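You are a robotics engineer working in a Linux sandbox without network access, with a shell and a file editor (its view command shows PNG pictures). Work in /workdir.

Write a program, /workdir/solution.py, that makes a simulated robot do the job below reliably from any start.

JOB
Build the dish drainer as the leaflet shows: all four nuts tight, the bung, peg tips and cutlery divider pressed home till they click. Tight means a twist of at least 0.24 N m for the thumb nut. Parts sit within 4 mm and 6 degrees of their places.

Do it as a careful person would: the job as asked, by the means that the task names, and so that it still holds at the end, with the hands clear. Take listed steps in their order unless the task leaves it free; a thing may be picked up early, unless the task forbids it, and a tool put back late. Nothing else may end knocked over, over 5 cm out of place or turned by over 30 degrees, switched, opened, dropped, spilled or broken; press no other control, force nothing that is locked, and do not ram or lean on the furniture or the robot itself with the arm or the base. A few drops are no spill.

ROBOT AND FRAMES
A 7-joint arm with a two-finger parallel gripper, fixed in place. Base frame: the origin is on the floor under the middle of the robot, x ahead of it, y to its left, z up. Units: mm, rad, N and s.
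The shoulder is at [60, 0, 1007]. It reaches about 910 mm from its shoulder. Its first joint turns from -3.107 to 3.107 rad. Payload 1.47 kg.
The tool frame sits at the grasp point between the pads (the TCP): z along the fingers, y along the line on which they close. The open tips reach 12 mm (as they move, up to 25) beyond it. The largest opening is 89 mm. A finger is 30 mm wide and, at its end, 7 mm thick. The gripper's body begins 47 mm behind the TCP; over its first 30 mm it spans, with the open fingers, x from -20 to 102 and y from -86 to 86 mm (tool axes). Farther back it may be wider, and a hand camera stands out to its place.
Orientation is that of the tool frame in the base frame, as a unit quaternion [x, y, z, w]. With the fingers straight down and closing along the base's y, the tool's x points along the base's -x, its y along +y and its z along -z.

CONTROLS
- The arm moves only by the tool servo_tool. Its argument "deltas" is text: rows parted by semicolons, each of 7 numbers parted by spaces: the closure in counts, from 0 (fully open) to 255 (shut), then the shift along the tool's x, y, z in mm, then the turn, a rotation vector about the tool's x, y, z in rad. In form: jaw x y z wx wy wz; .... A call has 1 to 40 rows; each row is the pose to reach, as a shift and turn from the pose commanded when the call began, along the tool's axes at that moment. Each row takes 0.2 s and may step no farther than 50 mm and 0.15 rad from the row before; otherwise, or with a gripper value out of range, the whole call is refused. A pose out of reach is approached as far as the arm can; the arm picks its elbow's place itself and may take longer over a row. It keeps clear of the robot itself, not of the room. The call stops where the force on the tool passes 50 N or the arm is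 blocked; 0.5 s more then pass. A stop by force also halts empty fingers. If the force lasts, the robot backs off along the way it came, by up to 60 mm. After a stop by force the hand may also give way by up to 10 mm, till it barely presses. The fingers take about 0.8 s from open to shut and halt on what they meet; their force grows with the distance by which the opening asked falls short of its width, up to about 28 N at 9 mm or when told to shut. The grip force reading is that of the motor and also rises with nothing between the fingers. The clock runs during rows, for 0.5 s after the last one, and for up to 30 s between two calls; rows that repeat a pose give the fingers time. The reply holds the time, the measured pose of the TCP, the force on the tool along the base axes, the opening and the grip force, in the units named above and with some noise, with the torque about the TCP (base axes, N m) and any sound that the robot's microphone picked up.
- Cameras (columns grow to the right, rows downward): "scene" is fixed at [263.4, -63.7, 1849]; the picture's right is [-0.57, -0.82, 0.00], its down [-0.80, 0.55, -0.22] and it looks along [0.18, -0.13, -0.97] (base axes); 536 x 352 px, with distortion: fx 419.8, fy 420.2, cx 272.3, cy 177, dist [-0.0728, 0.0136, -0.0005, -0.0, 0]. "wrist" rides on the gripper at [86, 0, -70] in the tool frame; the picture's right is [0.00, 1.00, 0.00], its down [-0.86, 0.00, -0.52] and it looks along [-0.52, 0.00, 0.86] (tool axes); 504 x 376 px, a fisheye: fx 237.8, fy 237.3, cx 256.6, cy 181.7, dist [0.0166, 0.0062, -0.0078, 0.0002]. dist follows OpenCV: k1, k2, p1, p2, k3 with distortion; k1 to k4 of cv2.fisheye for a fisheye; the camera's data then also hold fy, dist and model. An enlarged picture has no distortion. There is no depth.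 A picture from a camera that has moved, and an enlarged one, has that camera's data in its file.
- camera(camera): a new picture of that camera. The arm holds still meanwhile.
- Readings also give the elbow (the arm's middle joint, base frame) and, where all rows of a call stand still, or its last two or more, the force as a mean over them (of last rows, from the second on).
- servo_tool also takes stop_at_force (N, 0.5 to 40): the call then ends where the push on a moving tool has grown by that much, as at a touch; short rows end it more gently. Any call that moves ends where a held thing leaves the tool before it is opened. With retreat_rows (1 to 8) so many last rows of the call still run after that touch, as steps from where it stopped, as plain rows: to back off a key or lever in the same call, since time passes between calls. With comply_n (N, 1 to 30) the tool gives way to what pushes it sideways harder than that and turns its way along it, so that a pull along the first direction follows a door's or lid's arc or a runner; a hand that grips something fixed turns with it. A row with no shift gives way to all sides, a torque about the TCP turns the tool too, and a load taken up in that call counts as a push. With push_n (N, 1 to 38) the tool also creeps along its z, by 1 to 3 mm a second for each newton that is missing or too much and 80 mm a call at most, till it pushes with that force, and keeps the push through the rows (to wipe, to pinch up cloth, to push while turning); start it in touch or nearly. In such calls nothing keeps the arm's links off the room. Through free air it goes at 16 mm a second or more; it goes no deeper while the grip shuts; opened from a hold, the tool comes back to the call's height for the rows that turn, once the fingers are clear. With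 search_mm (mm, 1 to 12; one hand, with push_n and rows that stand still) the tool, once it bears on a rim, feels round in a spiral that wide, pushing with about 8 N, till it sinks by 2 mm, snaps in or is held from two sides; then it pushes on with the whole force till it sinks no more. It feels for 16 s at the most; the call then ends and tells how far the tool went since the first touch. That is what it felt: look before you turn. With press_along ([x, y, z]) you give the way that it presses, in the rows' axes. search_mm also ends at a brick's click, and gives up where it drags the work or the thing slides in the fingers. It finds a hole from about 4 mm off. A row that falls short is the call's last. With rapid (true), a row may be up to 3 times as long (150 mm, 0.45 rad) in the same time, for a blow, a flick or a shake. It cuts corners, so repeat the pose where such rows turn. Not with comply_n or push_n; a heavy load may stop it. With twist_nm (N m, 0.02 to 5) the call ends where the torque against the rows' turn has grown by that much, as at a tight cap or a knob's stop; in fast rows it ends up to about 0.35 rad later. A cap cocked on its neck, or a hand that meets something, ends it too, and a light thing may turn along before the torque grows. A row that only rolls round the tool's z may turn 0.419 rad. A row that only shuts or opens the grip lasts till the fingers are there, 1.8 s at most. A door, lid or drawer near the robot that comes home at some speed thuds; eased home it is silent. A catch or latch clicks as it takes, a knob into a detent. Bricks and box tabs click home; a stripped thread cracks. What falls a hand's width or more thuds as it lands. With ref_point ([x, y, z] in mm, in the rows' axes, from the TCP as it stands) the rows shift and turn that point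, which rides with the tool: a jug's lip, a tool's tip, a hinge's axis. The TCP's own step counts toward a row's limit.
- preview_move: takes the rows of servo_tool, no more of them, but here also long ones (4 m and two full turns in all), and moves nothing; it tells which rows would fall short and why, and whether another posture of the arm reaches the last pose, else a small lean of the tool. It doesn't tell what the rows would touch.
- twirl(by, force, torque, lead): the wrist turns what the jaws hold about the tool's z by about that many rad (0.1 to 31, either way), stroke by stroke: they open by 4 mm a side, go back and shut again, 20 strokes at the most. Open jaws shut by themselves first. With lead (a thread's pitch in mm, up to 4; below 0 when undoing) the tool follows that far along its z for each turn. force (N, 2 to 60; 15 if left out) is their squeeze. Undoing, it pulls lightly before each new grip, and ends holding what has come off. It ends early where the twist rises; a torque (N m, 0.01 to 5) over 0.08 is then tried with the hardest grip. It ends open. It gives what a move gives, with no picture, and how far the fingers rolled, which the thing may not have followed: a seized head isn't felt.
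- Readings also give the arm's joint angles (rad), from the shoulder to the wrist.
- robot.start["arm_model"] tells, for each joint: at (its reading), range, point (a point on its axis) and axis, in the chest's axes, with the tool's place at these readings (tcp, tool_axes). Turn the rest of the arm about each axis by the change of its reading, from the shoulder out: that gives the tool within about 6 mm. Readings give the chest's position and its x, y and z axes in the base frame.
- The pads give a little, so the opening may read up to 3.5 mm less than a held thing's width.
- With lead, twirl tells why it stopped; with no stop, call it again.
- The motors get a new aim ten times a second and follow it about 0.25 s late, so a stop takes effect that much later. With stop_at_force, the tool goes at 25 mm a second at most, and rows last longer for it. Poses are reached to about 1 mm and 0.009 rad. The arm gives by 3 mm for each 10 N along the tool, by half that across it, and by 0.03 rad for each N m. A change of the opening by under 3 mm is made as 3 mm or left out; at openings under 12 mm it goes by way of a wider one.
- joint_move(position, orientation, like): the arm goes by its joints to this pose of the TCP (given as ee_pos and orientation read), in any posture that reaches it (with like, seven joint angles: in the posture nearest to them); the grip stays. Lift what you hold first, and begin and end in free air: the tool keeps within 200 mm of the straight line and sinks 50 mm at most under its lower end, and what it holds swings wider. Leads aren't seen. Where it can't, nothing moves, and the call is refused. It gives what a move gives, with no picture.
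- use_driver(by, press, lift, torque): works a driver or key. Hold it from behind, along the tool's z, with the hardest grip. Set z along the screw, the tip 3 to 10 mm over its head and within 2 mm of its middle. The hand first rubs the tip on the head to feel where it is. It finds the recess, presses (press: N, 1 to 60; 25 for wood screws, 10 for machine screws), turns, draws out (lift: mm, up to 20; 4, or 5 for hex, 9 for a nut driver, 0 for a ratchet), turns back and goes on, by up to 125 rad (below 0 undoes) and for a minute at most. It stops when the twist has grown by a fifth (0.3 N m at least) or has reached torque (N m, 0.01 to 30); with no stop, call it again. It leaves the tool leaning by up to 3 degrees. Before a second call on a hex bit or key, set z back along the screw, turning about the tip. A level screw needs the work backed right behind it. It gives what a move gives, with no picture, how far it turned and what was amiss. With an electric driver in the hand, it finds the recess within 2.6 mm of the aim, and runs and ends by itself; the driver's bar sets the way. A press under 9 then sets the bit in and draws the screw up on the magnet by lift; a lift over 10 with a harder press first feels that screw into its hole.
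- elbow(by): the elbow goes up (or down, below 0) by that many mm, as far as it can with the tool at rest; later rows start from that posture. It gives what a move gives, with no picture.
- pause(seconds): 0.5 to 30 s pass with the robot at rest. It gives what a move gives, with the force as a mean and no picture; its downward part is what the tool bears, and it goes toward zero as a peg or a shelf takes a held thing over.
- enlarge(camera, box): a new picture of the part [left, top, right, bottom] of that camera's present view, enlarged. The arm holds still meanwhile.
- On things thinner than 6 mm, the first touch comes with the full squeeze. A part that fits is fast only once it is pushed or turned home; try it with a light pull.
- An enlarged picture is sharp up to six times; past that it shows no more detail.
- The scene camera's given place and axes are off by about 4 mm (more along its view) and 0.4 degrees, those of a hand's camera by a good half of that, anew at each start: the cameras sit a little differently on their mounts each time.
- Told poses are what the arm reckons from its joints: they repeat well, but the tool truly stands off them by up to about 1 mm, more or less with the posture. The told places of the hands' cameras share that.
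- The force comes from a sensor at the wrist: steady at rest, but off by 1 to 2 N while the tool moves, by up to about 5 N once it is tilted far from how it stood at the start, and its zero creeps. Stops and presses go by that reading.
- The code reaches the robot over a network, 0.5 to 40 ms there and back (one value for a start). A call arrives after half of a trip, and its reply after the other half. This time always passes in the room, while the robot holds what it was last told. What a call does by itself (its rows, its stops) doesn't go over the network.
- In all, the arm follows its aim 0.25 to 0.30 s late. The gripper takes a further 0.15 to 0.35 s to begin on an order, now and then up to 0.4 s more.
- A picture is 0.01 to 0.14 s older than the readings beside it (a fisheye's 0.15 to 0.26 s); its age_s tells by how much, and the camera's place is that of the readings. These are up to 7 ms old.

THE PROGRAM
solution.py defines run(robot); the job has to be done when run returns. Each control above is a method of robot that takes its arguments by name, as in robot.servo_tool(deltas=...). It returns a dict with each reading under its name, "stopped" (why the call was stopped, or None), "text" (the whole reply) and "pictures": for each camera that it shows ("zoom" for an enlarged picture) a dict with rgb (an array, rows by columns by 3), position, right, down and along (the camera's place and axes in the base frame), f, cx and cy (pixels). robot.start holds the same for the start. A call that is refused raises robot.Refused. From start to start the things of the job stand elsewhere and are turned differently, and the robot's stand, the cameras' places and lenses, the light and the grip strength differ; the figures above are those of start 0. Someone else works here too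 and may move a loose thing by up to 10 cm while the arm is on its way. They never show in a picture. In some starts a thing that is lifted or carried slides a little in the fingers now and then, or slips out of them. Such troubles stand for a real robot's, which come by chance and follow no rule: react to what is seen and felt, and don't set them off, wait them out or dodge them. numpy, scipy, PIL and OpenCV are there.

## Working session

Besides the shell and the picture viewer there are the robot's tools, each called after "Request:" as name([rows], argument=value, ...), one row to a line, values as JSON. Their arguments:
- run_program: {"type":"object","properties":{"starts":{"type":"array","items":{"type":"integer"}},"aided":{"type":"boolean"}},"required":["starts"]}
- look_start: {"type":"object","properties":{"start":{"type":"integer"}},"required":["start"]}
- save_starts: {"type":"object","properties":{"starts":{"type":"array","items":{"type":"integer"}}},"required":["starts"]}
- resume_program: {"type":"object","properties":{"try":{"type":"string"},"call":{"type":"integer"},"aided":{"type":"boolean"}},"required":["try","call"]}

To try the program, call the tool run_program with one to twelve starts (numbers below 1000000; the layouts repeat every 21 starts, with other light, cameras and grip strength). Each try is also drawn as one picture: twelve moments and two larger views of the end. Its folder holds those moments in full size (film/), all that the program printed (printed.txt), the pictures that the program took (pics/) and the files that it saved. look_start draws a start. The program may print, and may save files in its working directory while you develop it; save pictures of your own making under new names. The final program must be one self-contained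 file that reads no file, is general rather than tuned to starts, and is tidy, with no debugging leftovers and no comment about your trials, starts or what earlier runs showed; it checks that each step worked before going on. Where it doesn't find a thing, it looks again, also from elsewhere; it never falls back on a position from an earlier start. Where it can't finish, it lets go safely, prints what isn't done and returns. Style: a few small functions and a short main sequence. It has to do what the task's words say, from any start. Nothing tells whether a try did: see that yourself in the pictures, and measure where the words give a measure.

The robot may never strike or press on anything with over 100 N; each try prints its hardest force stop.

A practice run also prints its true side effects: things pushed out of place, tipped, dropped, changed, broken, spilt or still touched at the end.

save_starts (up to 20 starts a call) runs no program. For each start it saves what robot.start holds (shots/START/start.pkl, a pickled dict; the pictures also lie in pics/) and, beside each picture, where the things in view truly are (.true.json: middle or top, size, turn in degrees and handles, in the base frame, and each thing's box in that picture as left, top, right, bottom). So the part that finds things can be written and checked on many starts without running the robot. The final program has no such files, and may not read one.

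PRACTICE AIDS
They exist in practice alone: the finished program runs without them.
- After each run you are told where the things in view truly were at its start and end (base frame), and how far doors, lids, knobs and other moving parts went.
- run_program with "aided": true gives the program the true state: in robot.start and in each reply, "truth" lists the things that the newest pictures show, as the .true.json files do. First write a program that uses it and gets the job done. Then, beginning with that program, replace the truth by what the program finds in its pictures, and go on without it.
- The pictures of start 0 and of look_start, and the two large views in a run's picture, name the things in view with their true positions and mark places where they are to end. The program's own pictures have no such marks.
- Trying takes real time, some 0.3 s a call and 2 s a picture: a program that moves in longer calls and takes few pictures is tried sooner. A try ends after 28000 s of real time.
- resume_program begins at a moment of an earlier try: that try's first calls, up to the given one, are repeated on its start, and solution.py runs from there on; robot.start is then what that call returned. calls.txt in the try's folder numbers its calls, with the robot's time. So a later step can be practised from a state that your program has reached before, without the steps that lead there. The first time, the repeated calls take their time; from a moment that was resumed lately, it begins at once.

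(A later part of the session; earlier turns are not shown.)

```bash
cd /workdir; cat src/c_kit.py; cat dev/mk.sh; cat dev/ed.py; cat dev/ev.sh
```

```text
# ---------------------------------------------------------------- the kit (z from each thing's underside)

@dataclass(eq=False)
class Kind:
    name: str
    shape: Shape
    marks: list  # (tone, points, weight): where its colour is to be seen, and where not
    period: float = 0.0  # the turn after which it looks the same; 0 if it is round
    width: float = 0.0  # where it is gripped
    tips: float = 0.0  # the height of the fingertips on it
    grip: float = 0.0  # the height at which the pads bear on it

    @property
    def tone(self):
        return self.marks[0][0]

    @property
    def top(self):
        return self.shape.cloud[:, 2].max()

    @property
    def thinnest(self):
        return min(self.width, self.top)

    @property
    def middle(self):
        """The middle of its coloured part."""
        return shift(z=self.grip if self is HOOP else self.top / 2)

    @property
    def size(self):
        return np.linalg.norm(apply(inv(self.middle), self.shape.cloud), axis=1).max()

    @property
    def long(self):
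        return self.period == np.pi

    def resting(self, pose, level):
        """The pose, raised or lowered until the thing touches a level."""
        return shift(z=level - apply(pose, self.shape.cloud)[:, 2].min()) @ pose


def rounded(x, y, radius, z):
    """A rectangle with round corners, from its half sides."""
    angle = (np.linspace(0, 1, 7) + np.arange(4)[:, None]).ravel() * np.pi / 2
    corner = np.repeat([(1, 1), (-1, 1), (-1, -1), (1, -1)], 7, axis=0) * (x - radius, y - radius)
    path = np.c_[corner + radius * np.c_[np.cos(angle), np.sin(angle)], 0 * angle + z]
    return np.r_[path, path[:1]]


def patch(tone, z, inner, outer):
    """Marks for a colour that is seen on one loop (half sides and corner radius) and not on a wider one."""
    return [(tone, along(rounded(*loop, z), 4)[0], weight) for loop, weight in ((inner, 1.0), (outer, -1.0))]


def strip(tone, left, right, y, z, weight):
    return tone, along([(left, y, z), (right, y, z)], 4)[0], weight


def tube(bore, mouth, outer, top):
    return Turned((bore, FLOOR), (outer, FLOOR), (outer, top), (mouth, top), (bore, top - mouth + bore))


def hoop_shape():
    bend = np.linspace(0, np.pi / 2, 8)
    corner = np.c_[23 + 22 * np.cos(bend), 0 * bend, 73 + 22 * np.sin(bend)]
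    wire = Wire(np.r_[[(45, 0, 14)], corner, [(19, 0, 95)]], 2.9)
    foot = Turned((0, 0), (2.5, 0), (3.5, 1), (3.5, 14), (0, 14))
    sleeve = Turned((0, -19), (4.6, -19), (6.1, -17), (6.1, 17), (4.6, 19), (0, 19))
    return Shape([wire, (wire, turn(z=np.pi)), (foot, shift(45)), (foot, shift(-45)),
                  (sleeve, shift(z=95) @ turn(y=np.pi / 2))], 1.5)


FLOOR = 13.0
STUDS = [(x, y) for y in (12, -78) for x in (-120, 120)]
SOCKETS = [(x, 75) for x in (-118, -46, 26)]
RING, DRAIN = (106, 75), (18, -33)
HOLES = (-72, -36, 0, 36, 72)
STUD = Turned((0, FLOOR), (4, FLOOR), (4, 39.5), (3, 42), (0, 42))
STUD_END = Turned((0, 0), (4, 0), (4, 8.5), (3, 11), (0, 11))
RING_TUBE, DRAIN_TUBE, SOCKET_TUBE = tube(29.3, 31.4, 33.5, 22), tube(8.7, 10.3, 15, 20), tube(7.3, 8.9, 13, 35)
BAR = Block((-21.4, -1.5, 2), (21.4, 1.5, 16))

BASE = Kind("base", Shape([Rim(rounded(153.2, 113.2, 14.7, 18.2), 1.8), (RING_TUBE, shift(*RING)),
                           (DRAIN_TUBE, shift(*DRAIN))] + [(STUD, shift(*at)) for at in STUDS]
                          + [(SOCKET_TUBE, shift(*at)) for at in SOCKETS], 1.5),
            patch("white", 18, (145, 105, 10), (165, 125, 20)), np.pi)
LEAFLET = Kind("leaflet", Shape([(Block((-210, 0, -1), (210, 300, 1)), turn(x=np.pi / 3))], 6),
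               [strip("white", -200, 200, 0.58 * z, z, 0.3) for z in (12, 80, 150)]
               + [strip("table", -200, 200, -10, 0, 0.5), strip("table", -200, 200, 46, 80, -0.5)]
               + [strip("white", x, x + 20, 0.58 * z, z, -0.15) for x in (-240, 220) for z in (12, 80)], 2 * np.pi)
HOLDER = Kind("holder", Shape([Block((-95, -95, 0), (95, 95, 20))], 3),
              patch("brown", 20, (87, 87, 4), (106, 106, 4)), np.pi / 2)
BUNG = Kind("bung", Shape([Turned((0, 0), (7.25, 0), (8.5, 1.5), (8.5, 6), (13, 6), (13, 9), (6, 9), (7.5, 24), (6, 26),
                                  (0, 26))], 0.8),
            patch("black", 12, (7, 7, 7), (23, 23, 23)), width=15, tips=10, grip=20)
RAIL = Kind("rail", Shape([Block((-135, -12, 0), (135, 12, 18), [(x, 4) for x in HOLES + (-120, 120)])], 3),
            patch("bamboo", 16, (128, 7, 2), (146, 22, 2)), np.pi, width=24, tips=3.5, grip=11)
NUT = Kind("nut", Shape([Turned((5.7, 0), (8.8, 0), (8.8, 4.2), (12.85, 4.2), (12.85, 16.1), (4.2, 16.1),
                                (4.2, 1.5))], 0.8),
           patch("amber", 14, (8.5, 8.5, 8.5), (22, 22, 22)), width=25.7, tips=3.5, grip=11.5)
HOOP = Kind("hoop", hoop_shape(), [strip("teal", -15, 15, 0, 95, 1)], np.pi, width=12.2, tips=72, grip=95)
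PEG = Kind("peg", Shape([Turned((0, 0), (6, 0), (7, 1), (7, 105), (5, 105), (5, 113.5), (3.7, 115), (0, 115))], 1),
           patch("bamboo", 110, (3, 3, 3), (15, 15, 15)), width=14, tips=78, grip=86)
TIP = Kind("tip", Shape([Turned((0, 10), (5, 10), (5, 0), (10.4, 0), (10.4, 10.5), (9.4, 16.8), (5.5, 20.9),
                                (0, 20.9))], 0.8),
           patch("teal", 12, (6, 6, 6), (21, 21, 21)), width=21, tips=2.5, grip=10.5)
CUP = Kind("cup", Shape([Turned((0, 0), (28.3, 0), (28.3, 100), (25.7, 100), (25.7, 3), (0, 3))], 2),
           patch("teal", 98, (25, 25, 25), (38, 38, 38)) + [("teal", circle(22, 4, 4)[0], 0.3)],
           width=56.6, tips=68, grip=76)
DIVIDER = Kind("divider", Shape([Turned((21.4, 0), (24.5, 0), (24.5, 6.7), (29, 6.7), (29, 16.8), (21.4, 16.8)),
                                 BAR, (BAR, turn(z=np.pi / 2))], 1.5),
               patch("white", 15, (25, 25, 25), (39, 39, 39)), np.pi / 2, width=58, tips=7, grip=12)

LOOSE = (RAIL, CUP, DIVIDER, NUT, BUNG, TIP)  # what lies on the table, the largest first
SLOTS = [(HOOP, shift(x, -25, 4) @ turn(z=np.pi / 2)) for x in HOLES] + [(PEG, shift(x, 75, 4)) for x in (-60, 0, 60)]


@dataclass(eq=False)
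class Step:
    kind: Kind
    seat: np.ndarray  # in the base's frame
    host: Shape  # what the part goes onto, in the seat's frame
    entry: float  # the height over the seat at which it can first meet its host
    entered: float  # below this height it has found its way in


def host(solids, z, step=0.8):
    return Shape([(solid, shift(z=z) @ at) for solid, at in Shape(solids, step).solids], step)


RAIL_PAIR = [(Block((-135, -12, 0), (135, 12, 18), [(0, 4)]), shift(x) @ turn(z=np.pi / 2)) for x in (-45, 45)]
PLAN = ([Step(BUNG, shift(*DRAIN, 14), host([DRAIN_TUBE], -14), 6, 4.5)]
        + [Step(RAIL, shift(0, y, FLOOR), None, 29, 4) for y in (12, -78)]
        + [Step(NUT, shift(*at, 31), host([STUD_END], 0), 11, 7) for at in STUDS]
        + [Step(HOOP, shift(x, -33, FLOOR) @ turn(z=np.pi / 2), host(RAIL_PAIR, 0, 2), 18, 4) for x in HOLES]
        + [Step(PEG, shift(*at, FLOOR), host([SOCKET_TUBE], -FLOOR), 22, 4) for at in SOCKETS]
        + [Step(TIP, shift(*at, 118), host(PEG.shape.solids, -105), 10, 8.5) for at in SOCKETS]
        + [Step(CUP, shift(*RING, FLOOR), host([RING_TUBE], -FLOOR, 1.5), 9, 3.5),
           Step(DIVIDER, shift(*RING, 106.3), host(CUP.shape.solids, -93.3, 1.5), 6.7, 4)])
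CLICKING = (BUNG, TIP, DIVIDER)


#!/bin/bash
# usage: mk.sh [experiment file]  (dev build with hooks)
cd /workdir; cat src/*.py $1 dev/hooks.py > solution.py; python3 -m py_compile solution.py && rm -rf __pycache__
def edit(p,*pairs):
    s=open(p).read()
    for a,b in pairs:
        assert s.count(a)==1,(p,a,s.count(a))
        s=s.replace(a,b)
    open(p,'w').write(s)
def between(p,a,b,new):
    s=open(p).read(); i=s.index(a); j=s.index(b,i+1) if b else len(s)
    open(p,'w').write(s[:i]+new+s[j:])
#!/bin/bash
# compact event list of a run
grep -E 'PRINT|DROP|DONE|FAILED|EXAMINE|REST|COLOUR|TWIST|end$|Error' /workdir/runs/$1/out.txt | sed -e 's/trying again: //' -e 's/array//' -e 's/PRINT//' -e 's/  */ /g' | awk '/EXAMINE.*None.*0\.[0-4]/{n++; next} {if(n)print "   ("n" None)"; n=0; print}' | cut -c1-115
```

```bash
cd /workdir; cat src/g_pick.py; cat dev/hooks.py
```

```text
# ---------------------------------------------------------------- picking


def opening(part):
    kind = part.kind
    if part.cramped:
        return np.ptp(kind.shape.cloud[:, 1]) + 6
    return kind.width + {HOOP: 7, RAIL: 8, BUNG: 22}.get(kind, 16)


def pinch(kind, yaw, pitch, roll=0.0, aside=None):
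    """The tool's pose for a grip over the origin, with the lowest corner of the fingers at its height."""
    if aside is None:
        aside = 0 if kind.long else np.clip(25 * pitch, -8, 8)
    height = (15 - abs(aside)) * abs(np.sin(pitch)) + 7 * np.cos(pitch) + (kind.width / 2 + 7) * abs(roll)
    return shift(z=height) @ downward(yaw, pitch, roll) @ shift(aside, 0, 7 - tips_beyond(kind.width))


def yaws_along(part, stride):
    """Headings of the hand at every so many steps from a lying part's axis; all of them if it is on end."""
    axis = part.pose[:3, 0 if part.kind.long else 2]
    return np.arctan2(axis[1], axis[0]) + YAWS[::1 if abs(axis[2]) > 0.97 else stride]


def grasps(part):
    """The tool poses, in the frame of a part's stance, at which it can be gripped, each with its drawback."""
    kind = part.kind
    spots, yaws = [(0, shift(z=kind.tips))], YAWS[::12 if kind.long else 1]
    rolls = (0, -0.12, 0.12, -0.24, 0.24) if kind is HOOP else (0,)
    if kind is RAIL:
        faces = [shift(z=kind.tips)] + [kind.middle @ turn(x=way * np.pi / 2) for way in (1, -1) if part.fallen]
        spots = [((x / 22) ** 2, shift(x) @ face) for x in range(-108, 109, 36) for face in faces]
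    elif part.fallen:
        heights, (x, y, z) = part.cloud[:, 2], apply(part.pose, (0, 0, kind.grip))
        spots = [(0, inv(part.pose) @ shift(x, y, max(heights.min() + 1.5, z - 9, min(heights.max() - 45, z))))]
        yaws, rolls = yaws_along(part, 12), rolls[:3]
    elif kind is HOOP:
        spots.append((2, shift(z=kind.tips + 12)))
    return [(drawback, spot @ pinch(kind, yaw, pitch, roll)) for drawback, spot in spots
            for yaw in yaws for pitch in PITCHES for roll in rolls]


def tight_grasps(part):
    """Shallow grips and those with the corners of the fingers: on a small part also from end to end, on a rail
    also near its ends."""
    kind = part.kind
    middle = inv(part.pose) @ shift(*(part.pose @ kind.middle)[:3, 3])
    spots = [(abs(x) / 10 + 12 / depth, shift(x) @ middle @ shift(z=-depth))
             for x in ((-118, 0, 118) if kind is RAIL else (0,)) for depth in (6.5, 3.5, 1)]
    return [(drawback + abs(aside) / 4, spot @ pinch(kind, yaw, pitch, aside=aside))
            for drawback, spot in spots for yaw in yaws_along(part, 6 if kind.size < 20 else 12)
            for pitch, aside in itertools.product(PITCHES, (-12, 0, 12)) if pitch * aside >= 0]


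def stance(part):
    """The pose that a part takes between the fingers; in the holder it may lean a little."""
    return part.pose if part.fallen else upright(part.pose, part.kind.tips + 20)


def best_seat(kind, seat, room, period, *holds):
    """The least effort with which a part can be held in a seat by some grasps, and the seat turned to suit."""
    seats = [frame(turn(z=yaw)[:3, :3] @ seat[:3, :3], seat[:3, 3]) for yaw in YAWS[::int(period / 0.26) or 1]]
    return min(((sum(room.effort(seat @ grasp, kind.width + 7) for grasp in holds), seat) for seat in seats), key=first)


def lies(kind, grasp):
    """How a held part may be put down, with the drawbacks: upright, tilted and left to settle, on its side if it
    is upside down, or just as it hangs."""
    plain = [(0, SAME), (100, frame((downward(0) @ inv(grasp))[:3, :3], 0))]
    if kind.long:
        return plain + [(30, turn(x=roll)) for roll in (0.73, -0.73) if kind is RAIL]
    across = turn(z=np.pi / 2 - np.arctan2(grasp[1, 1], grasp[0, 1]))
    tilts = [(10, 0.3)] * int(kind.top < 30) + [(30, np.pi / 2)] * int(grasp[2, 2] > 0.3)
    return plain + [(drawback, turn(y=way * tilt) @ across) for drawback, tilt in tilts for way in (1, -1)]


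@functools.lru_cache(1)
def free_places(bench, kind, room):
    """Where a part may be put down: in the holder, or on the most open table at some distances from the robot."""
    footprints = [thing.footprint for thing in bench.things()]
    line = np.outer(np.linspace(-1, 1, 7) if kind.long else [0], (kind.size, 0, 0))

    def openness(place):
        gaps = [min(depth_in(bench.edge, point) - 50, *(-depth_in(other, point) for other in footprints))
                for point in apply(place, line)]
        return min(*gaps, 110) - 0.03 * apart(place, bench.arm.aim)

    rays = [shift(*SHOULDER[:2], room.level) @ turn(z=azimuth) for azimuth in np.arange(-1.6, 1.6, 0.06)]
    places = [max((ray @ shift(radius) @ turn(z=yaw) for ray in rays), key=openness)
              for radius in (330, 400, 470, 540, 610) for yaw in (0, np.pi / 2)[:1 + kind.long]]
    return ([(0, bench.holder.pose @ slot) for suited, slot in SLOTS if suited is kind]
            + [((110 - openness(place)) / 8, place) for place in places if openness(place) > 0])


def best_rest(bench, kind, grasp, room):
    """The least effort with which a part can be put down, and its pose there. One that is left lying is turned
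    so that it can be taken again from the side of its top."""
    options = [(np.inf, None)]
    for (crowding, place), (drawback, lie) in itertools.product(free_places(bench, kind, room), lies(kind, grasp)):
        rest, in_holder = kind.resting(place @ lie, place[2, 3]), place[2, 3] > bench.level + 2
        gap = max(2 - room.headroom(rest @ grasp, hand_blocks(kind.width + 7)), 0)  # the fingers are down first
        if gap > 12 or (in_holder and lie is not SAME):
            continue
        holds = [grasp]
        if lean(rest) > 0.35 and not kind.long:
            later = [hold for _, hold in grasps(Thing(kind, shift(z=-gap) @ rest, fallen=True))]
            holds.append(min(later, key=lambda hold: abs(hold[2, 2] + 0.78)))
        cost, rest = best_seat(kind, shift(z=gap) @ rest, room, np.pi * kind.long, *holds)
        points = apply(rest, kind.shape.cloud)
        if room.tree.query(points[points[:, 2] > bench.level + 30 * in_holder - 1])[0].min() > 6:
            topples = kind is HOOP and not in_holder and lie is SAME
            options.append((cost + crowding + drawback + 2 * gap + 150 * topples, shift(z=-gap) @ rest))
    return min(options, key=first)


def onward(bench, part, seat, grasp, room):
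    """The least effort with which a part goes on from a grasp; a fallen one may be put down once more."""
    direct = best_seat(part.kind, seat, room, part.kind.period, grasp)[0]
    return min(direct, 30 + best_rest(bench, part.kind, grasp, room)[0]) if part.fallen and direct > 30 else direct


def best_grasp(bench, part, seat):
    """The effort and the grasp that suit both a part's place and its seat."""
    kind, room = part.kind, bench.room(part)
    options = sorted(((drawback + room.effort(stance(part) @ grasp, opening(part)), grasp)
                      for drawback, grasp in (tight_grasps if part.cramped else grasps)(part)), key=first)
    best, later = options[0] if part.cramped else (np.inf, None), {}
    for cost, grasp in options:
        if cost < best[0]:
            key = tuple((grasp.ravel() if kind.period else grasp[2, :3]).round(1))
            if key not in later:
                later[key] = onward(bench, part, seat, grasp, room)
            best = min(best, (cost + later[key], grasp), key=first)
    if best[0] == np.inf and part.fallen and not part.cramped:
        part.cramped = True
        return best_grasp(bench, part, seat)
    return best[0] + part.doubt - 200 * part.fallen + apart(part.pose, seat) / 100 * (kind in LOOSE), best[1]


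def forget(bench, part):
    bench.loose.remove(part)
    bench.lost, bench.bumps = part.pose, []


def choose(bench, step):
    """The part that is to be taken for a step, and its grasp."""
    seat = bench.base.pose @ step.seat
    options = [best_grasp(bench, part, seat) + (part,) for part in bench.loose if part.kind is step.kind]
    if not options:
        raise Trouble(f"no {step.kind.name} is to be seen")
    cost, grasp, part = min(options, key=first)
    if cost == np.inf and not part.fallen and part.kind in LOOSE:
        part.fallen = True
        return choose(bench, step)
    part.doubt += 0.5
    if cost == np.inf or part.doubt > 4:
        forget(bench, part)
        raise Trouble(f"the {step.kind.name} is out of reach or hemmed in")
    return part, grasp


def review(bench, part):
    """Looks down on a part and its surroundings, and finds again what has been moved."""
    view = bench.arm.look()
    if part.kind not in LOOSE and not part.fallen and bench.holder.overlies(part.pose):
        if not sight_fixture(bench, bench.holder, view):
            refind(bench, bench.holder)
    for gone in take_stock(bench, [view], part.pose[:3, 3], 240):
        if bench.lacking(gone.kind):
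            bench.lost = gone.pose
            search(bench, gone.kind)


def sight(bench, part):
    """Looks closely at a loose part and corrects its pose; False if it is not there."""
    arm, top = bench.arm, part.cloud[part.cloud[:, 2] > part.cloud[:, 2].max() - 45]
    view = arm.look() if part.kind is RAIL else arm.zoom(top, 16)
    return confirm(bench, [view], part, 0.45 if part.fallen else 0.55)


def clearing(part):
    """How far the fingers must rise from their grip to be clear of a part."""
    return np.ptp(part.cloud[:, 2]).clip(max=45) + 10 if part.fallen else part.kind.top - part.kind.tips + 10


def draw_aside(bench, hoop, grasp):
    """With the fingertips on either side of a hoop in the holder, tilts it off its neighbour and goes on down."""
    arm, foot = bench.arm, upright(hoop.pose, 0)
    sides = [np.sign((inv(foot) @ other.pose)[1, 3]) for other in bench.loose if 20 < apart(other.pose, foot) < 45]
    hoop.pose = foot @ turn(x=0.045 * sum(sides))
    goal = stance(hoop) @ grasp
    return all(arm.move(shift(z=z) @ goal, 5, stop_at_force=8) for z in (arm.tool[2, 3] - goal[2, 3] + 1, 0))


def approach(bench, step):
    """Brings the open hand round a part for a step, in a grasp that also suits its seat."""
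    kind, arm = step.kind, bench.arm
    part, grasp = choose(bench, step)
    height = max(SAFE - kind.tips * (not part.fallen), clearing(part) + 25)
    bench.travel(within_reach(shift(z=height) @ part.pose @ grasp, 635), opening(part))
    review(bench, part)
    part, grasp = choose(bench, step)
    over = clearing(part)
    bench.travel(shift(z=over) @ stance(part) @ grasp, opening(part))
    if not sight(bench, part):
        forget(bench, part)
        bench.doubted.append(part)
        raise Trouble(f"the {kind.name} is not as it was")
    arm.settle(shift(z=over - 5) @ stance(part) @ grasp)
    down = not arm.halted and arm.lift(5 - over, 5, stop_at_force=8)
    if not down and not (kind is HOOP and not part.fallen and draw_aside(bench, part, grasp)):
        bench.bumps.append(apply(arm.fingertips, np.outer((1, -1), (0, arm.width / 2 + 6, 0))))
        raise Trouble(f"the fingers met something on their way to the {kind.name}")
    return part


def centred(kind, pose, width):
    """The pose, in the tool's frame, into which the fingers push a part as they shut to a width."""
    axis, point = pose[:3, 0 if kind.long else 2], apply(pose, (0, 0, kind.grip))
    goal = axis * (1, 0, 1)
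    if kind is RAIL or abs(axis[1]) > 0.7:  # it is taken by two flat faces
        axis, point = pose[:3, 1 if kind is RAIL and width > 21 else 2], (pose @ kind.middle)[:3, 3]
        goal = np.array([0, np.copysign(1, axis[1]), 0])
    return shift(point[0], 0, point[2]) @ onto(axis, goal) @ shift(*-point) @ pose


def fetch(bench, step):
    """Takes a part for a step and lifts it clear."""
    kind, arm = step.kind, bench.arm
    if bench.lacking(kind):
        search(bench, kind)
    part = approach(bench, step)
    arm.grip(0)
    if not kind.thinnest - 5 < arm.width < opening(part) - 4:
        arm.grip(opening(part))
        raise Trouble(f"the fingers missed the {kind.name}")
    pose = centred(kind, inv(arm.tool) @ part.pose, arm.width)
    if not part.fallen and lean(arm.tool @ pose) > 1:
        part.pose, part.fallen = kind.resting(arm.tool @ pose, bench.level), True
        arm.grip(opening(part))
        raise Trouble(f"the {kind.name} lies on its side")
    bench.loose.remove(part)
    bench.taken, bench.held = part, Thing(kind, pose, cramped=part.cramped)
    arm.lift(24, 8)
    bench.check_hold()
    if part.fallen or kind is RAIL:
        sight_held(bench)


def squeezed(held, width):
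    """The shape of a soft part in the fingers."""
    across = held.pose[1, :3]
    pressed = frame(np.eye(3) - max(1 - (width + 0.3) / held.kind.width, 0) * np.outer(across, across), 0)
    return Shape(held.kind.shape.placed(pressed), held.kind.shape.step)


def sight_held(bench):
    """Looks at the part in the fingers and corrects its pose, also after it has slid or swung."""
    held, arm = bench.held, bench.arm
    arm.rest()
    bench.check_hold()
    kind, expected = held.kind, arm.tool @ held.pose
    shape = squeezed(held, arm.width) if kind is TIP else kind.shape
    views = [arm.look() if kind is RAIL else arm.zoom(apply(expected, kind.shape.cloud), 12)]
    about = shift(*apply(expected, (0, 0, kind.grip))) @ downward(heading(arm.tool))
    plane, roll = about[:3, [0, 2]].T, 0.1 if kind is HOOP else 0.008
    slip, sways = 25 if kind is CUP else 16, np.arange(-5, 6) * 0.06 if kind is HOOP else (0,)

    def swung(count):
        return [about @ turn(sway, 0.06 * k) @ inv(about) @ expected
                for sway in sways for k in range(-count, count + 1)]

    fits = [fit(views, shape, expected, (0.7, 0.2, 0.3, roll, 0.015, 0.01), 1.5, about, plane=plane),
            fit(views, shape, expected, (0, 0.2, 6, roll, 0.015, 0.01), slip, about, plane=plane[1:]),
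            fit(views, shape, expected, (1.5, 0.2, 6, roll, 0.15, 0.01), slip, about, swung(4), plane)]
    if max(fits, key=first)[0] < 0.5:
        score, pose = fit([arm.look()] + views, shape, expected, (20, 0.2, 20, roll, 1, 0.01), 2 * slip, about,
                          swung(26), plane)
        fits += [(score, pose)] * int(score > 0.55)
    score, pose = max(((score - 0.04 * freedom, pose) for freedom, (score, pose) in enumerate(fits)), key=first)
    held.doubt = float(score < 0.3)
    if not held.doubt:
        held.pose = inv(arm.tool) @ pose



# ======== dev hooks
import pickle, time, os, sys, traceback
np.set_printoptions(precision=2,suppress=True,linewidth=170)
_out=open('out.txt','w'); _n=[0]; _log=[]; _t=[0.]; _calls=[0]
os.makedirs('fits',exist_ok=True)
def P(*x): print('[%d %.0f]'%(_calls[0],_t[0]),*x,file=_out,flush=True)
def _overlay(view,items,text=''):
    im=(255*(view.rgb[:,:,::-1]/255.)**0.7).astype(np.uint8).copy()
    for k,(sh,po) in enumerate(items):
        p,w,_=seen_outline(view,sh,po)
        for u in view.project(apply(po,p)):
            cv2.circle(im,(int(u[0]*16),int(u[1]*16)),8,[(0,0,255),(0,255,255),(255,0,255),(0,255,0)][k%4],-1,cv2.LINE_AA,4)
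    cv2.putText(im,text,(3,14),0,0.45,(0,255,255),1)
    return im
def SNAP(view,items=(),text=''):
    _n[0]+=1; cv2.imwrite('fits/%03d.jpg'%_n[0],_overlay(view,items,'%d %s'%(_n[0],text))); return _n[0]
def _name(shape): return next((k for k,v in globals().items() if isinstance(v,Kind) and v.shape is shape),'TIP' if sys._getframe(2).f_code.co_name=='sight_held' else '?')
_fit=fit
def fit(views,shape,expected,spread,reach,*a,**k):
    t=time.process_time(); score,pose=_fit(views,shape,expected,spread,reach,*a,**k); t=time.process_time()-t
    who=sys._getframe(1).f_code.co_name
    if who not in('<genexpr>','find','<listcomp>'):
        ids=[SNAP(v,[(shape,pose)],'%s %s %.2f'%(who,_name(shape),score)) for v in views]
        P('   fit',who,_name(shape),ids,'%.2f'%score,'at',pose[:3,3],'d',pose[:3,3]-expected[:3,3],np.degrees(to_twist(inv(expected)@pose)[3:]),'%.1fs'%t)
        if DUMP: pickle.dump(([(dict(rgb=v.rgb,focal=v.focal,centre=v.centre,lens=v.lens,pose=v.pose)) for v in views],_name(shape),expected,pose,_last[0]),open('fits/%03d.pkl'%ids[0],'wb'))
    return score,pose
DUMP=True; _last=[None]
class Rec:
    def __init__(s,r): s._r=r; s.start=r.start; s.Refused=r.Refused
    def __getattr__(s,name):
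        def f(**k):
            _calls[0]+=1; r=getattr(s._r,name)(**k)
            if 'ee_pos' in r:
                _t[0]=r['t']; _last[0]={a:r[a] for a in('ee_pos','orientation','grip_width')}
                o={a:b for a,b in k.items() if a!='deltas'}
                extra=[l for l in r['text'].split('\n') if l.split(':')[0] not in('t','ee_pos','orientation','force','torque','grip_width','grasp_force','joint angles','elbow','chest position','chest axes',"joints allow a turn about the tool's z of",'mean force','')]
                d=k.get('deltas','').split(';')
                P('  ',name[:5],*([len(d),' '.join('%.3g'%float(v) for v in d[-1].split())] if d[0] else []),o or '','>',*r['ee_pos'],'F',*r['force'],'T',r['torque'][2],'w',r['grip_width'],'J'+','.join('%.1f'%a for a in r['joint angles']),*extra)
            return r
        return f
def SCENE(robot,point,w=60,text=''):
    p=robot.start['pictures']['scene']; v=View(dict(p,model=None),told_pose(p)); u=v.project(np.array(point,float)); h=w*2/3
    u=np.clip(u,(w/2,h/2),v.size-(w/2,h/2)); z=robot.enlarge(camera='scene',box=[int(a) for a in(u[0]-w/2,u[1]-h/2,u[0]+w/2,u[1]+h/2)])['pictures']['zoom']
    return SNAP(View(z,told_pose(z)),[],text)
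_run=run
def run(robot):
    try: _run(Rec(robot))
    except BaseException:
        P(traceback.format_exc()); raise
    finally: P('end')
_KINDS={v.name:v for v in list(globals().values()) if isinstance(v,Kind)}
def SAVE(b,tag):
    T=lambda t:t and (t.kind.name,t.pose)
    pickle.dump(dict(mount=b.arm.mount,told=b.arm.told_mount,lens=b.arm.lens,jaw=b.arm.jaw,aim=b.arm.aim,level=b.level,edge=b.edge,base=T(b.base),holder=T(b.holder),leaflet=T(b.leaflet),held=T(b.held),
        loose=[T(t) for t in b.loose],built=[T(t) for t in b.built],call=_calls[0],scene=_scene[0]),open('state_%d.pkl'%_calls[0],'wb')); P('STATE',tag)
_scene=[None]
def LOAD(robot,path):
    d=pickle.load(open(path,'rb')); robot.start=dict(robot.start,pictures=dict(wrist=d['lens'],scene=d['scene'])); b=Bench(robot); a=b.arm; _scene[0]=d['scene']
    T=lambda t:t and Thing(_KINDS[t[0]],t[1])
    a.mount,a.told_mount,a.jaw,a.aim,a.still=d['mount'],d['told'],d['jaw'],d['aim'],False; b.level=d['level']; b.edge=d.get('edge'); _calls[0]=d['call']
    b.base,b.holder,b.leaflet,b.held=T(d['base']),T(d['holder']),T(d['leaflet']),T(d['held']); b.loose=[T(t) for t in d['loose']]; b.built=[T(t) for t in d['built']]
    return b
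_run2=run
def run(robot):
    _scene[0]=robot.start.get('pictures',{}).get('scene'); _run2(robot)

def print(*x,**k):
    if k: __builtins__['print'](*x,**k) if isinstance(__builtins__,dict) else __builtins__.print(*x,**k)
    else: P('PRINT',*x); sys.stdout.write(' '.join(map(str,x))+'\n')
_B=[None]
def _wrap(name,after=None):
    f=globals()[name]
    def g(*a,**k):
        t=time.process_time()
        if name=='build': SAVE(a[0],'step %d %s'%(PLAN.index(a[1]),a[1].kind.name))
        r=f(*a,**k)
        if after: after(r,time.process_time()-t,*a)
        return r
    globals()[name]=g
def _stock(r,t,b,views,*a):
    P('   stock gone',[(g.kind.name,g.pose[:2,3].round().tolist()) for g in r],'lack',[k.name for k in LOOSE if b.lacking(k)],[SNAP(v,[(p.kind.shape,p.pose) for p in b.things() if p.kind in LOOSE or p.kind in(LEAFLET,HOLDER)],'stock') for v in views],'%.1fs'%t)
def _insert(r,t,b,step,seat,*a):
    e=to_twist(inv(seat)@b.arm.tool@b.held.pose); P('   inserted',step.kind.name,e[:3],np.degrees(e[3:]))
_wrap('build'); _wrap('take_stock',_stock); _wrap('insert',_insert)
_wrap('choose',lambda r,t,*a:P('   chose',r[0].kind.name,r[0].pose[:3,3].round(),'polar',to_polar(r[0].pose@r[1])[[1,3,4,5]],'at',r[1][:3,3].round(),'%.1fs'%t))
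_wrap('examine',lambda r,t,b,k,spot:P('   EXAMINE',k.name,spot[:2,3].round(),r and (r.pose[:3,3].round(1),'lean %.0f'%np.degrees(lean(r.pose)),r.fallen),'%.1fs'%t,_exam[0]))
_any=any_poses
def any_poses(views,kind,point,level):
    found=_any(views,kind,point,level); po=found[0] if found else shift(*point); sc=match(views,kind.shape,po); _exam[0]=('%.2f'%sc,[SNAP(v,[(kind.shape,po)],'examine %.2f'%sc) for v in views])
    pickle.dump(([dict(rgb=v.rgb,focal=v.focal,centre=v.centre,lens=v.lens,pose=v.pose) for v in views],kind.name.upper(),shift(*point),po,_last[0]),open('fits/%03d.pkl'%_exam[0][1][0],'wb'))
    return found
_col=coloured
def coloured(view,part):
    pixels = view.project(part.cloud[view.shows(part.cloud)]).round().astype(int)
    P('   COLOUR %s %.2f of %d'%(part.kind.name,(tones_of(view)[pixels[:, 1], pixels[:, 0]] == list(PALETTE).index(part.kind.tone)).sum()/max(len(pixels),1),len(pixels)))
    return _col(view,part)
_exam=[None]
_wrap('best_rest',lambda r,t,*a:sys._getframe(2).f_code.co_name=='set_down' and r[1] is not None and P('   REST %.1f'%r[0],r[1][:3,3].round(),'lean %.0f'%np.degrees(lean(r[1])),'polar',to_polar(r[1]@a[2])[[1,3,4,5]]))
_low=Bench.low_way
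def _low_way(b,room,corners,goal,pace):
    way=_low(b,room,corners,goal,pace)
    if pace<30:
        z=np.array([(t@b.held.pose)[2,3]-b.level for t in way]); P('   WAY',b.held.kind.name,'corners',len(corners),'n',len(way),'z',z[::max(1,len(z)//10)].round().astype(int).tolist(),int(z[-1]))
    return way
Bench.low_way=_low_way
_wrap('final_twist',lambda r,t,*a:P('   TWIST %.2f'%r))
_wrap('calibrate',lambda r,t,b:P('   CAL level %.1f'%b.level,to_twist(inv(b.arm.told_mount)@b.arm.mount)*[1,1,1,57,57,57],'leaflet',b.leaflet and b.leaflet.pose[:2,3]))
```

```bash
cd /workdir; cat src/h_place.py
```

```text
# ---------------------------------------------------------------- placing

LEAD, FREE_RUN = 1.25, 18.2  # the nuts' pitch (mm), and how far they spin before they near the rail (rad)
TIGHT, TIGHT_ENOUGH = 0.33, 0.28  # N m
# How a long part is offered after each miss: shifted or turned in the way that the camera judges worst.
OFFERS = {RAIL: [turn(z=angle) for angle in (0, 0, 0.009, -0.009)], HOOP: [shift(x) for x in (0, 0, 2, -2, 0, 4, -4)]}


class Missed(Trouble):
    """The held part did not find its way in."""


def bring(bench, step):
    """Carries the held part over its place on the base; gives its seat, turned to suit the hand."""
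    held, base = bench.held, bench.base
    for again in range(3):
        cost, seat = best_seat(step.kind, base.pose @ step.seat, bench.room(), step.kind.period, inv(held.pose))
        if cost == np.inf:
            set_down(bench)
            raise Trouble(f"the {step.kind.name} does not go in as it is held")
        local = inv(base.pose) @ seat
        bench.carry(shift(z=step.entry + 22) @ seat @ inv(held.pose))
        if sight_fixture(bench, base, bench.arm.look()) or (again and step.host):
            return base.pose @ local
        sight_held(bench)
        refind(bench, base)
    raise Trouble("the base does not show clearly")


def sight_seat(bench, step, seat):
    """The pose of a seat, from a close look at what the part goes onto."""
    if step.host is None:
        return seat
    rim = step.host.cloud[step.host.cloud[:, 2] > step.entry - 6]
    view = bench.arm.zoom(apply(seat, rim[np.abs(rim[:, :2]).max(1) < 60]), 8).behind(bench.carried()[0].solids)
    sway = 0.02 * (step.kind is TIP)
    score, pose = fit([view], step.host, seat, (3, 3, 0, sway, sway, 0.01 * (step.kind is HOOP)), 5 if sway else 3)
    if score < 0.3:
        raise Trouble(f"the seat of the {step.kind.name} does not show clearly")
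    return upright(pose, step.entry)


def line_up(bench, step, seat):
    """Looks at the held part and at its seat from just above it; gives the seat as seen."""
    held, arm = bench.held, bench.arm
    hover = shift(z=step.entry + 20) @ seat @ inv(held.pose)
    back = -24 * to_polar(hover)[5] * unit(hover[:3, 0] * (1, 1, 0))
    arm.follow(plumb(arm.aim[2, 3], shift(*back) @ hover), stop_at_force=8)
    before = held.pose
    sight_held(bench)
    if differ(before, held.pose, 5, 0.05):
        raise Trouble(f"the {step.kind.name} has moved in the fingers")
    return sight_seat(bench, step, seat)


def on_both_studs(arm):
    """Lowers a rail over the ends of its studs; False if one of them bears it up."""
    before = np.array(arm.now["torque"])
    return arm.lift(-8, 2, stop_at_force=6) and abs((arm.now["torque"] - before) @ arm.tool[:3, 1]) < 0.13


def insert(bench, step, seat, misses):
    """Lowers the held part into its host; after misses it offers a long part anew and feels round with others."""
    kind, arm, offers = step.kind, bench.arm, OFFERS.get(step.kind, [SAME])
    goal = seat @ offers[misses % len(offers)] @ inv(bench.held.pose)
    caught = step.entry - {RAIL: 5, HOOP: 2 if misses else 5}.get(kind, 1.2)  # below this the chamfers lead it

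    def height():
        return arm.tool[2, 3] - goal[2, 3]

    arm.settle(shift(z=step.entry + 4) @ goal)
    if kind is not RAIL or on_both_studs(arm):
        arm.lift(-height() - 8, 2, stop_at_force=6)
        if step.entered < height() < caught:
            arm.lift(-height() - 8, 2, stop_at_force=14)
        elif height() > step.entered and misses and not kind.long:
            arm.rows([np.zeros(6)] * 3, push_n=10, search_mm=4, press_along=list(-arm.tool[2, :3]))
    bench.check_hold()
    if not -6 < height() < step.entered:
        drawn_out = arm.lift(step.entry + 10 - height(), 3, stop_at_force=12 if height() > step.entry - 5 else 7)
        bench.check_hold()
        if drawn_out or height() > step.entry - 5:
            raise Missed(f"the {kind.name} did not go in")


def press(arm, force, depth):
    """Pushes straight down until there is a click, the force is reached or the hand has sunk this deep."""
    start, zero = arm.tool[:3, 3], np.array(arm.now["force"])
    heard, push = len(arm.sounds), np.zeros(3)
    while len(arm.sounds) == heard and push[2] < force and arm.tool[2, 3] > start[2] - depth:
        across = 0.7 * (start - arm.tool[:3, 3] + 0.25 * push)[:2]
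        if not arm.move(shift(*across, -np.clip(0.5 * (force + 3 - push[2]), 2, 7)) @ arm.aim, 3):
            break
        push = arm.now["force"] - zero
    arm.move(frame(arm.aim[:3, :3], np.r_[start[:2], arm.tool[2, 3]]), 10)


def release(bench):
    part, bench.held = bench.held, None
    bench.arm.grip(min(bench.arm.width + 11.5, opening(part)))


def step_back(arm, part):
    if abs(arm.tool[2, 1]) > 0.3:
        arm.move(arm.aim @ shift(z=-30), 15)
    arm.lift(clearing(part) + 8, 15)


def press_from_above(bench, part, pose, force):
    """Presses a part that stands at a pose in its seat with the shut fingertips."""
    arm, room = bench.arm, bench.room(part)
    head = shift(*apply(pose, (0, 0, part.kind.top)))
    tools = [head @ downward(yaw, pitch) @ shift(z=-tips_beyond(0))
             for yaw in heading(pose) + np.arange(12) * np.pi / 6 for pitch in (0, 0.15, 0.3)]
    tool = min(tools, key=lambda pose: room.effort(pose, 0))
    bench.travel(shift(z=45) @ tool, 0)
    arm.settle(shift(z=12) @ tool)
    arm.lift(-20, 2, stop_at_force=4)
    press(arm, force, 8 if part.kind in CLICKING else 30)
    arm.lift(30, 15)


def free_sweep(bench, part, tool):
    """The range of the wrist's turn, about its present one, in which the hand clears everything."""
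    polar, room = to_polar(tool), bench.room(part)
    blocks = [block for block in hand_blocks(part.kind.width + 11) + [CAMERA] if block.high[2] < 0]
    ends = []
    for way in (-0.1, 0.1):
        end = polar[3]
        while abs(end + way) < 2.5 or way * end < 0:
            if room.gaps(from_polar(np.r_[polar[:3], end + way, 0, 0, 0]), blocks).min() < 6:
                break
            end += way
        ends.append(end)
    return ends


def final_twist(arm, zero):
    """Turns the gripped nut in small steps; gives the greatest twist that it took."""
    most = 0.0
    for k in range(24):
        arm.roll(0.036)
        most = max(most, arm.now["torque"][2] - zero)
        if most > TIGHT or (k > 7 and most < 0.1):
            break
    return most


def tighten(bench, part, seat):
    """Spins a nut down its stud, stroke by stroke, and turns it until the twist shows it tight; False if not."""
    arm, spun, snug, twist = bench.arm, 0.0, False, 0.0
    arm.move(shift(*seat[:3, 3]) @ shift(z=NUT.tips + 4 + tips_beyond(NUT.width)) @ downward(heading(arm.aim)))
    low, high = free_sweep(bench, part, arm.aim)
    for _ in range(30):
        back = low - to_polar(arm.aim)[3]
        arm.roll(max(back, -1.0) if snug else back)
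        if snug:
            arm.rest()
        zero, before = arm.now["torque"][2], to_polar(arm.aim)[3]
        arm.grip(0)
        gripped = arm.width > NUT.width - 5
        if gripped and snug:
            twist = final_twist(arm, zero)
            snug = twist > 0.1
        elif gripped and spun < FREE_RUN - 0.05:
            snug = not arm.roll(min(high - low, FREE_RUN - spun), lead=LEAD, twist_nm=0.2)
        elif gripped:
            snug = not arm.roll(min(high - low, 2.0), 0.05, LEAD * (spun < 22), twist_nm=0.13)
        spun += to_polar(arm.tool)[3] - before
        arm.grip(NUT.width + 11)
        if twist > TIGHT_ENOUGH or not gripped:
            break
    return twist > TIGHT_ENOUGH


def inspect(bench, part):
    """The pose of a part in its seat, as seen from here or else from higher up; None if it is not there."""
    kind, arm, seat = part.kind, bench.arm, bench.base.pose @ part.pose
    sway = 0.04 if kind in (HOOP, PEG) else 0.015
    spread = (0.4, 0.4, 6, sway, sway, 0.02 * bool(kind.period))
    guesses = [seat @ turn(x=angle) for angle in ((-0.05, 0, 0.05) if kind is HOOP else (0,))]
    for reach in (8, 30):
        view = arm.look() if kind is RAIL else arm.zoom(apply(seat, kind.shape.cloud), 2 + reach)
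        score, pose = fit([view.behind(bench.covers(part))], kind.shape, seat, spread, reach, guesses=guesses,
                          plane=np.array([UP, arm.tool[:3, 1]]))
        if score > 0.5:
            return pose
        bench.travel(within_reach(shift(z=50) @ arm.aim, 635))
        if not sight_fixture(bench, bench.base, arm.look()):
            refind(bench, bench.base)
        seat = bench.base.pose @ part.pose
    return None


def secure(bench, part, heard):
    """Sees to it that a part which has been let go in its seat is down, and tight or clicked where it must be."""
    kind, arm, seat = part.kind, bench.arm, bench.base.pose @ part.pose
    tight = kind is not NUT or tighten(bench, part, seat)
    step_back(arm, part)
    for attempt in range(4):
        pose = inspect(bench, part)
        if pose is None:
            bench.built.remove(part)
            bench.lost = seat
            raise Trouble(f"the {kind.name} is not in its place")
        down = pose[2, 3] - seat[2, 3] < 3
        if down and tight and (kind not in CLICKING or "snap" in arm.sounds[heard:]):
            return
        if kind is NUT:
            tight = tighten(bench, part, seat)
            step_back(arm, part)
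        elif attempt < 3:
            press_from_above(bench, part, pose, 44 if kind in CLICKING else 20)
    raise Trouble(f"the {kind.name} does not go home")


def place(bench, step, misses):
    """Sets the held part in its seat and lets it go."""
    arm, heard = bench.arm, len(bench.arm.sounds)
    seat = line_up(bench, step, bring(bench, step))
    insert(bench, step, seat, misses)
    if step.kind in CLICKING and "snap" not in arm.sounds[heard:]:
        press(arm, 40, step.entered + 3)
    bench.built.append(Thing(step.kind, inv(bench.base.pose) @ seat))
    release(bench)


def set_down(bench):
    """Puts the held part down in a free place."""
    held, arm = bench.held, bench.arm
    sight_held(bench)
    cost, rest = best_rest(bench, held.kind, inv(held.pose), bench.room())
    if cost == np.inf:
        raise Trouble(f"there is no place for the {held.kind.name} as it is held")
    bench.carry(shift(z=LOW) @ rest @ inv(held.pose))
    sight_held(bench)
    arm.settle(shift(z=22) @ rest @ inv(held.pose))
    arm.lift(-32, 2, stop_at_force=4)
    release(bench)
    part = Thing(held.kind, rest, fallen=lean(rest) > 0.35)
    if part.fallen:
        bench.lost = rest @ part.kind.middle
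    else:
        part.pose = part.kind.resting(upright(rest, 0), bench.level) if part.kind in LOOSE else rest
        bench.loose.append(part)
    step_back(arm, part)


# ---------------------------------------------------------------- the job

def prepare(bench):
    for _ in range(3):
        try:
            survey(bench)
            return calibrate(bench)
        except Trouble as trouble:
            print("looking again:", trouble)
    raise Trouble("the table could not be surveyed")


def build(bench, step):
    """Does one step of the leaflet, trying again after a mishap."""
    count, misses, bench.bumps, bench.doubted = len(bench.built), 0, [], []
    for _ in range(20):
        try:
            if len(bench.built) == count:
                bench.unwind()
                if not bench.held:
                    fetch(bench, step)
                if bench.held.cramped or (misses == 4 and step.kind in LOOSE):
                    misses = 0
                    set_down(bench)
                    continue
                heard = len(bench.arm.sounds)
                place(bench, step, misses)
            return secure(bench, bench.built[-1], heard)
        except Trouble as trouble:
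            print("trying again:", trouble)
            misses += isinstance(trouble, Missed)
    raise Trouble(f"the {step.kind.name} could not be fitted")


def withdraw(bench):
    """Puts down whatever is held and takes the hand clear."""
    for _ in range(3):
        try:
            bench.unwind()
            if bench.held:
                set_down(bench)
            return bench.travel(from_polar([bearing(bench.arm.aim[:3, 3]), 400, bench.level + 320, 0, 0, 0, 0]))
        except Trouble as trouble:
            print("the hand is not clear:", trouble)


def run(robot):
    bench, done = Bench(robot), 0
    try:
        prepare(bench)
        for step in PLAN:
            build(bench, step)
            done += 1
    except Trouble as trouble:
        print(f"stopped: {trouble}; not done:", ", ".join(step.kind.name for step in PLAN[done:]))
    withdraw(bench)
```

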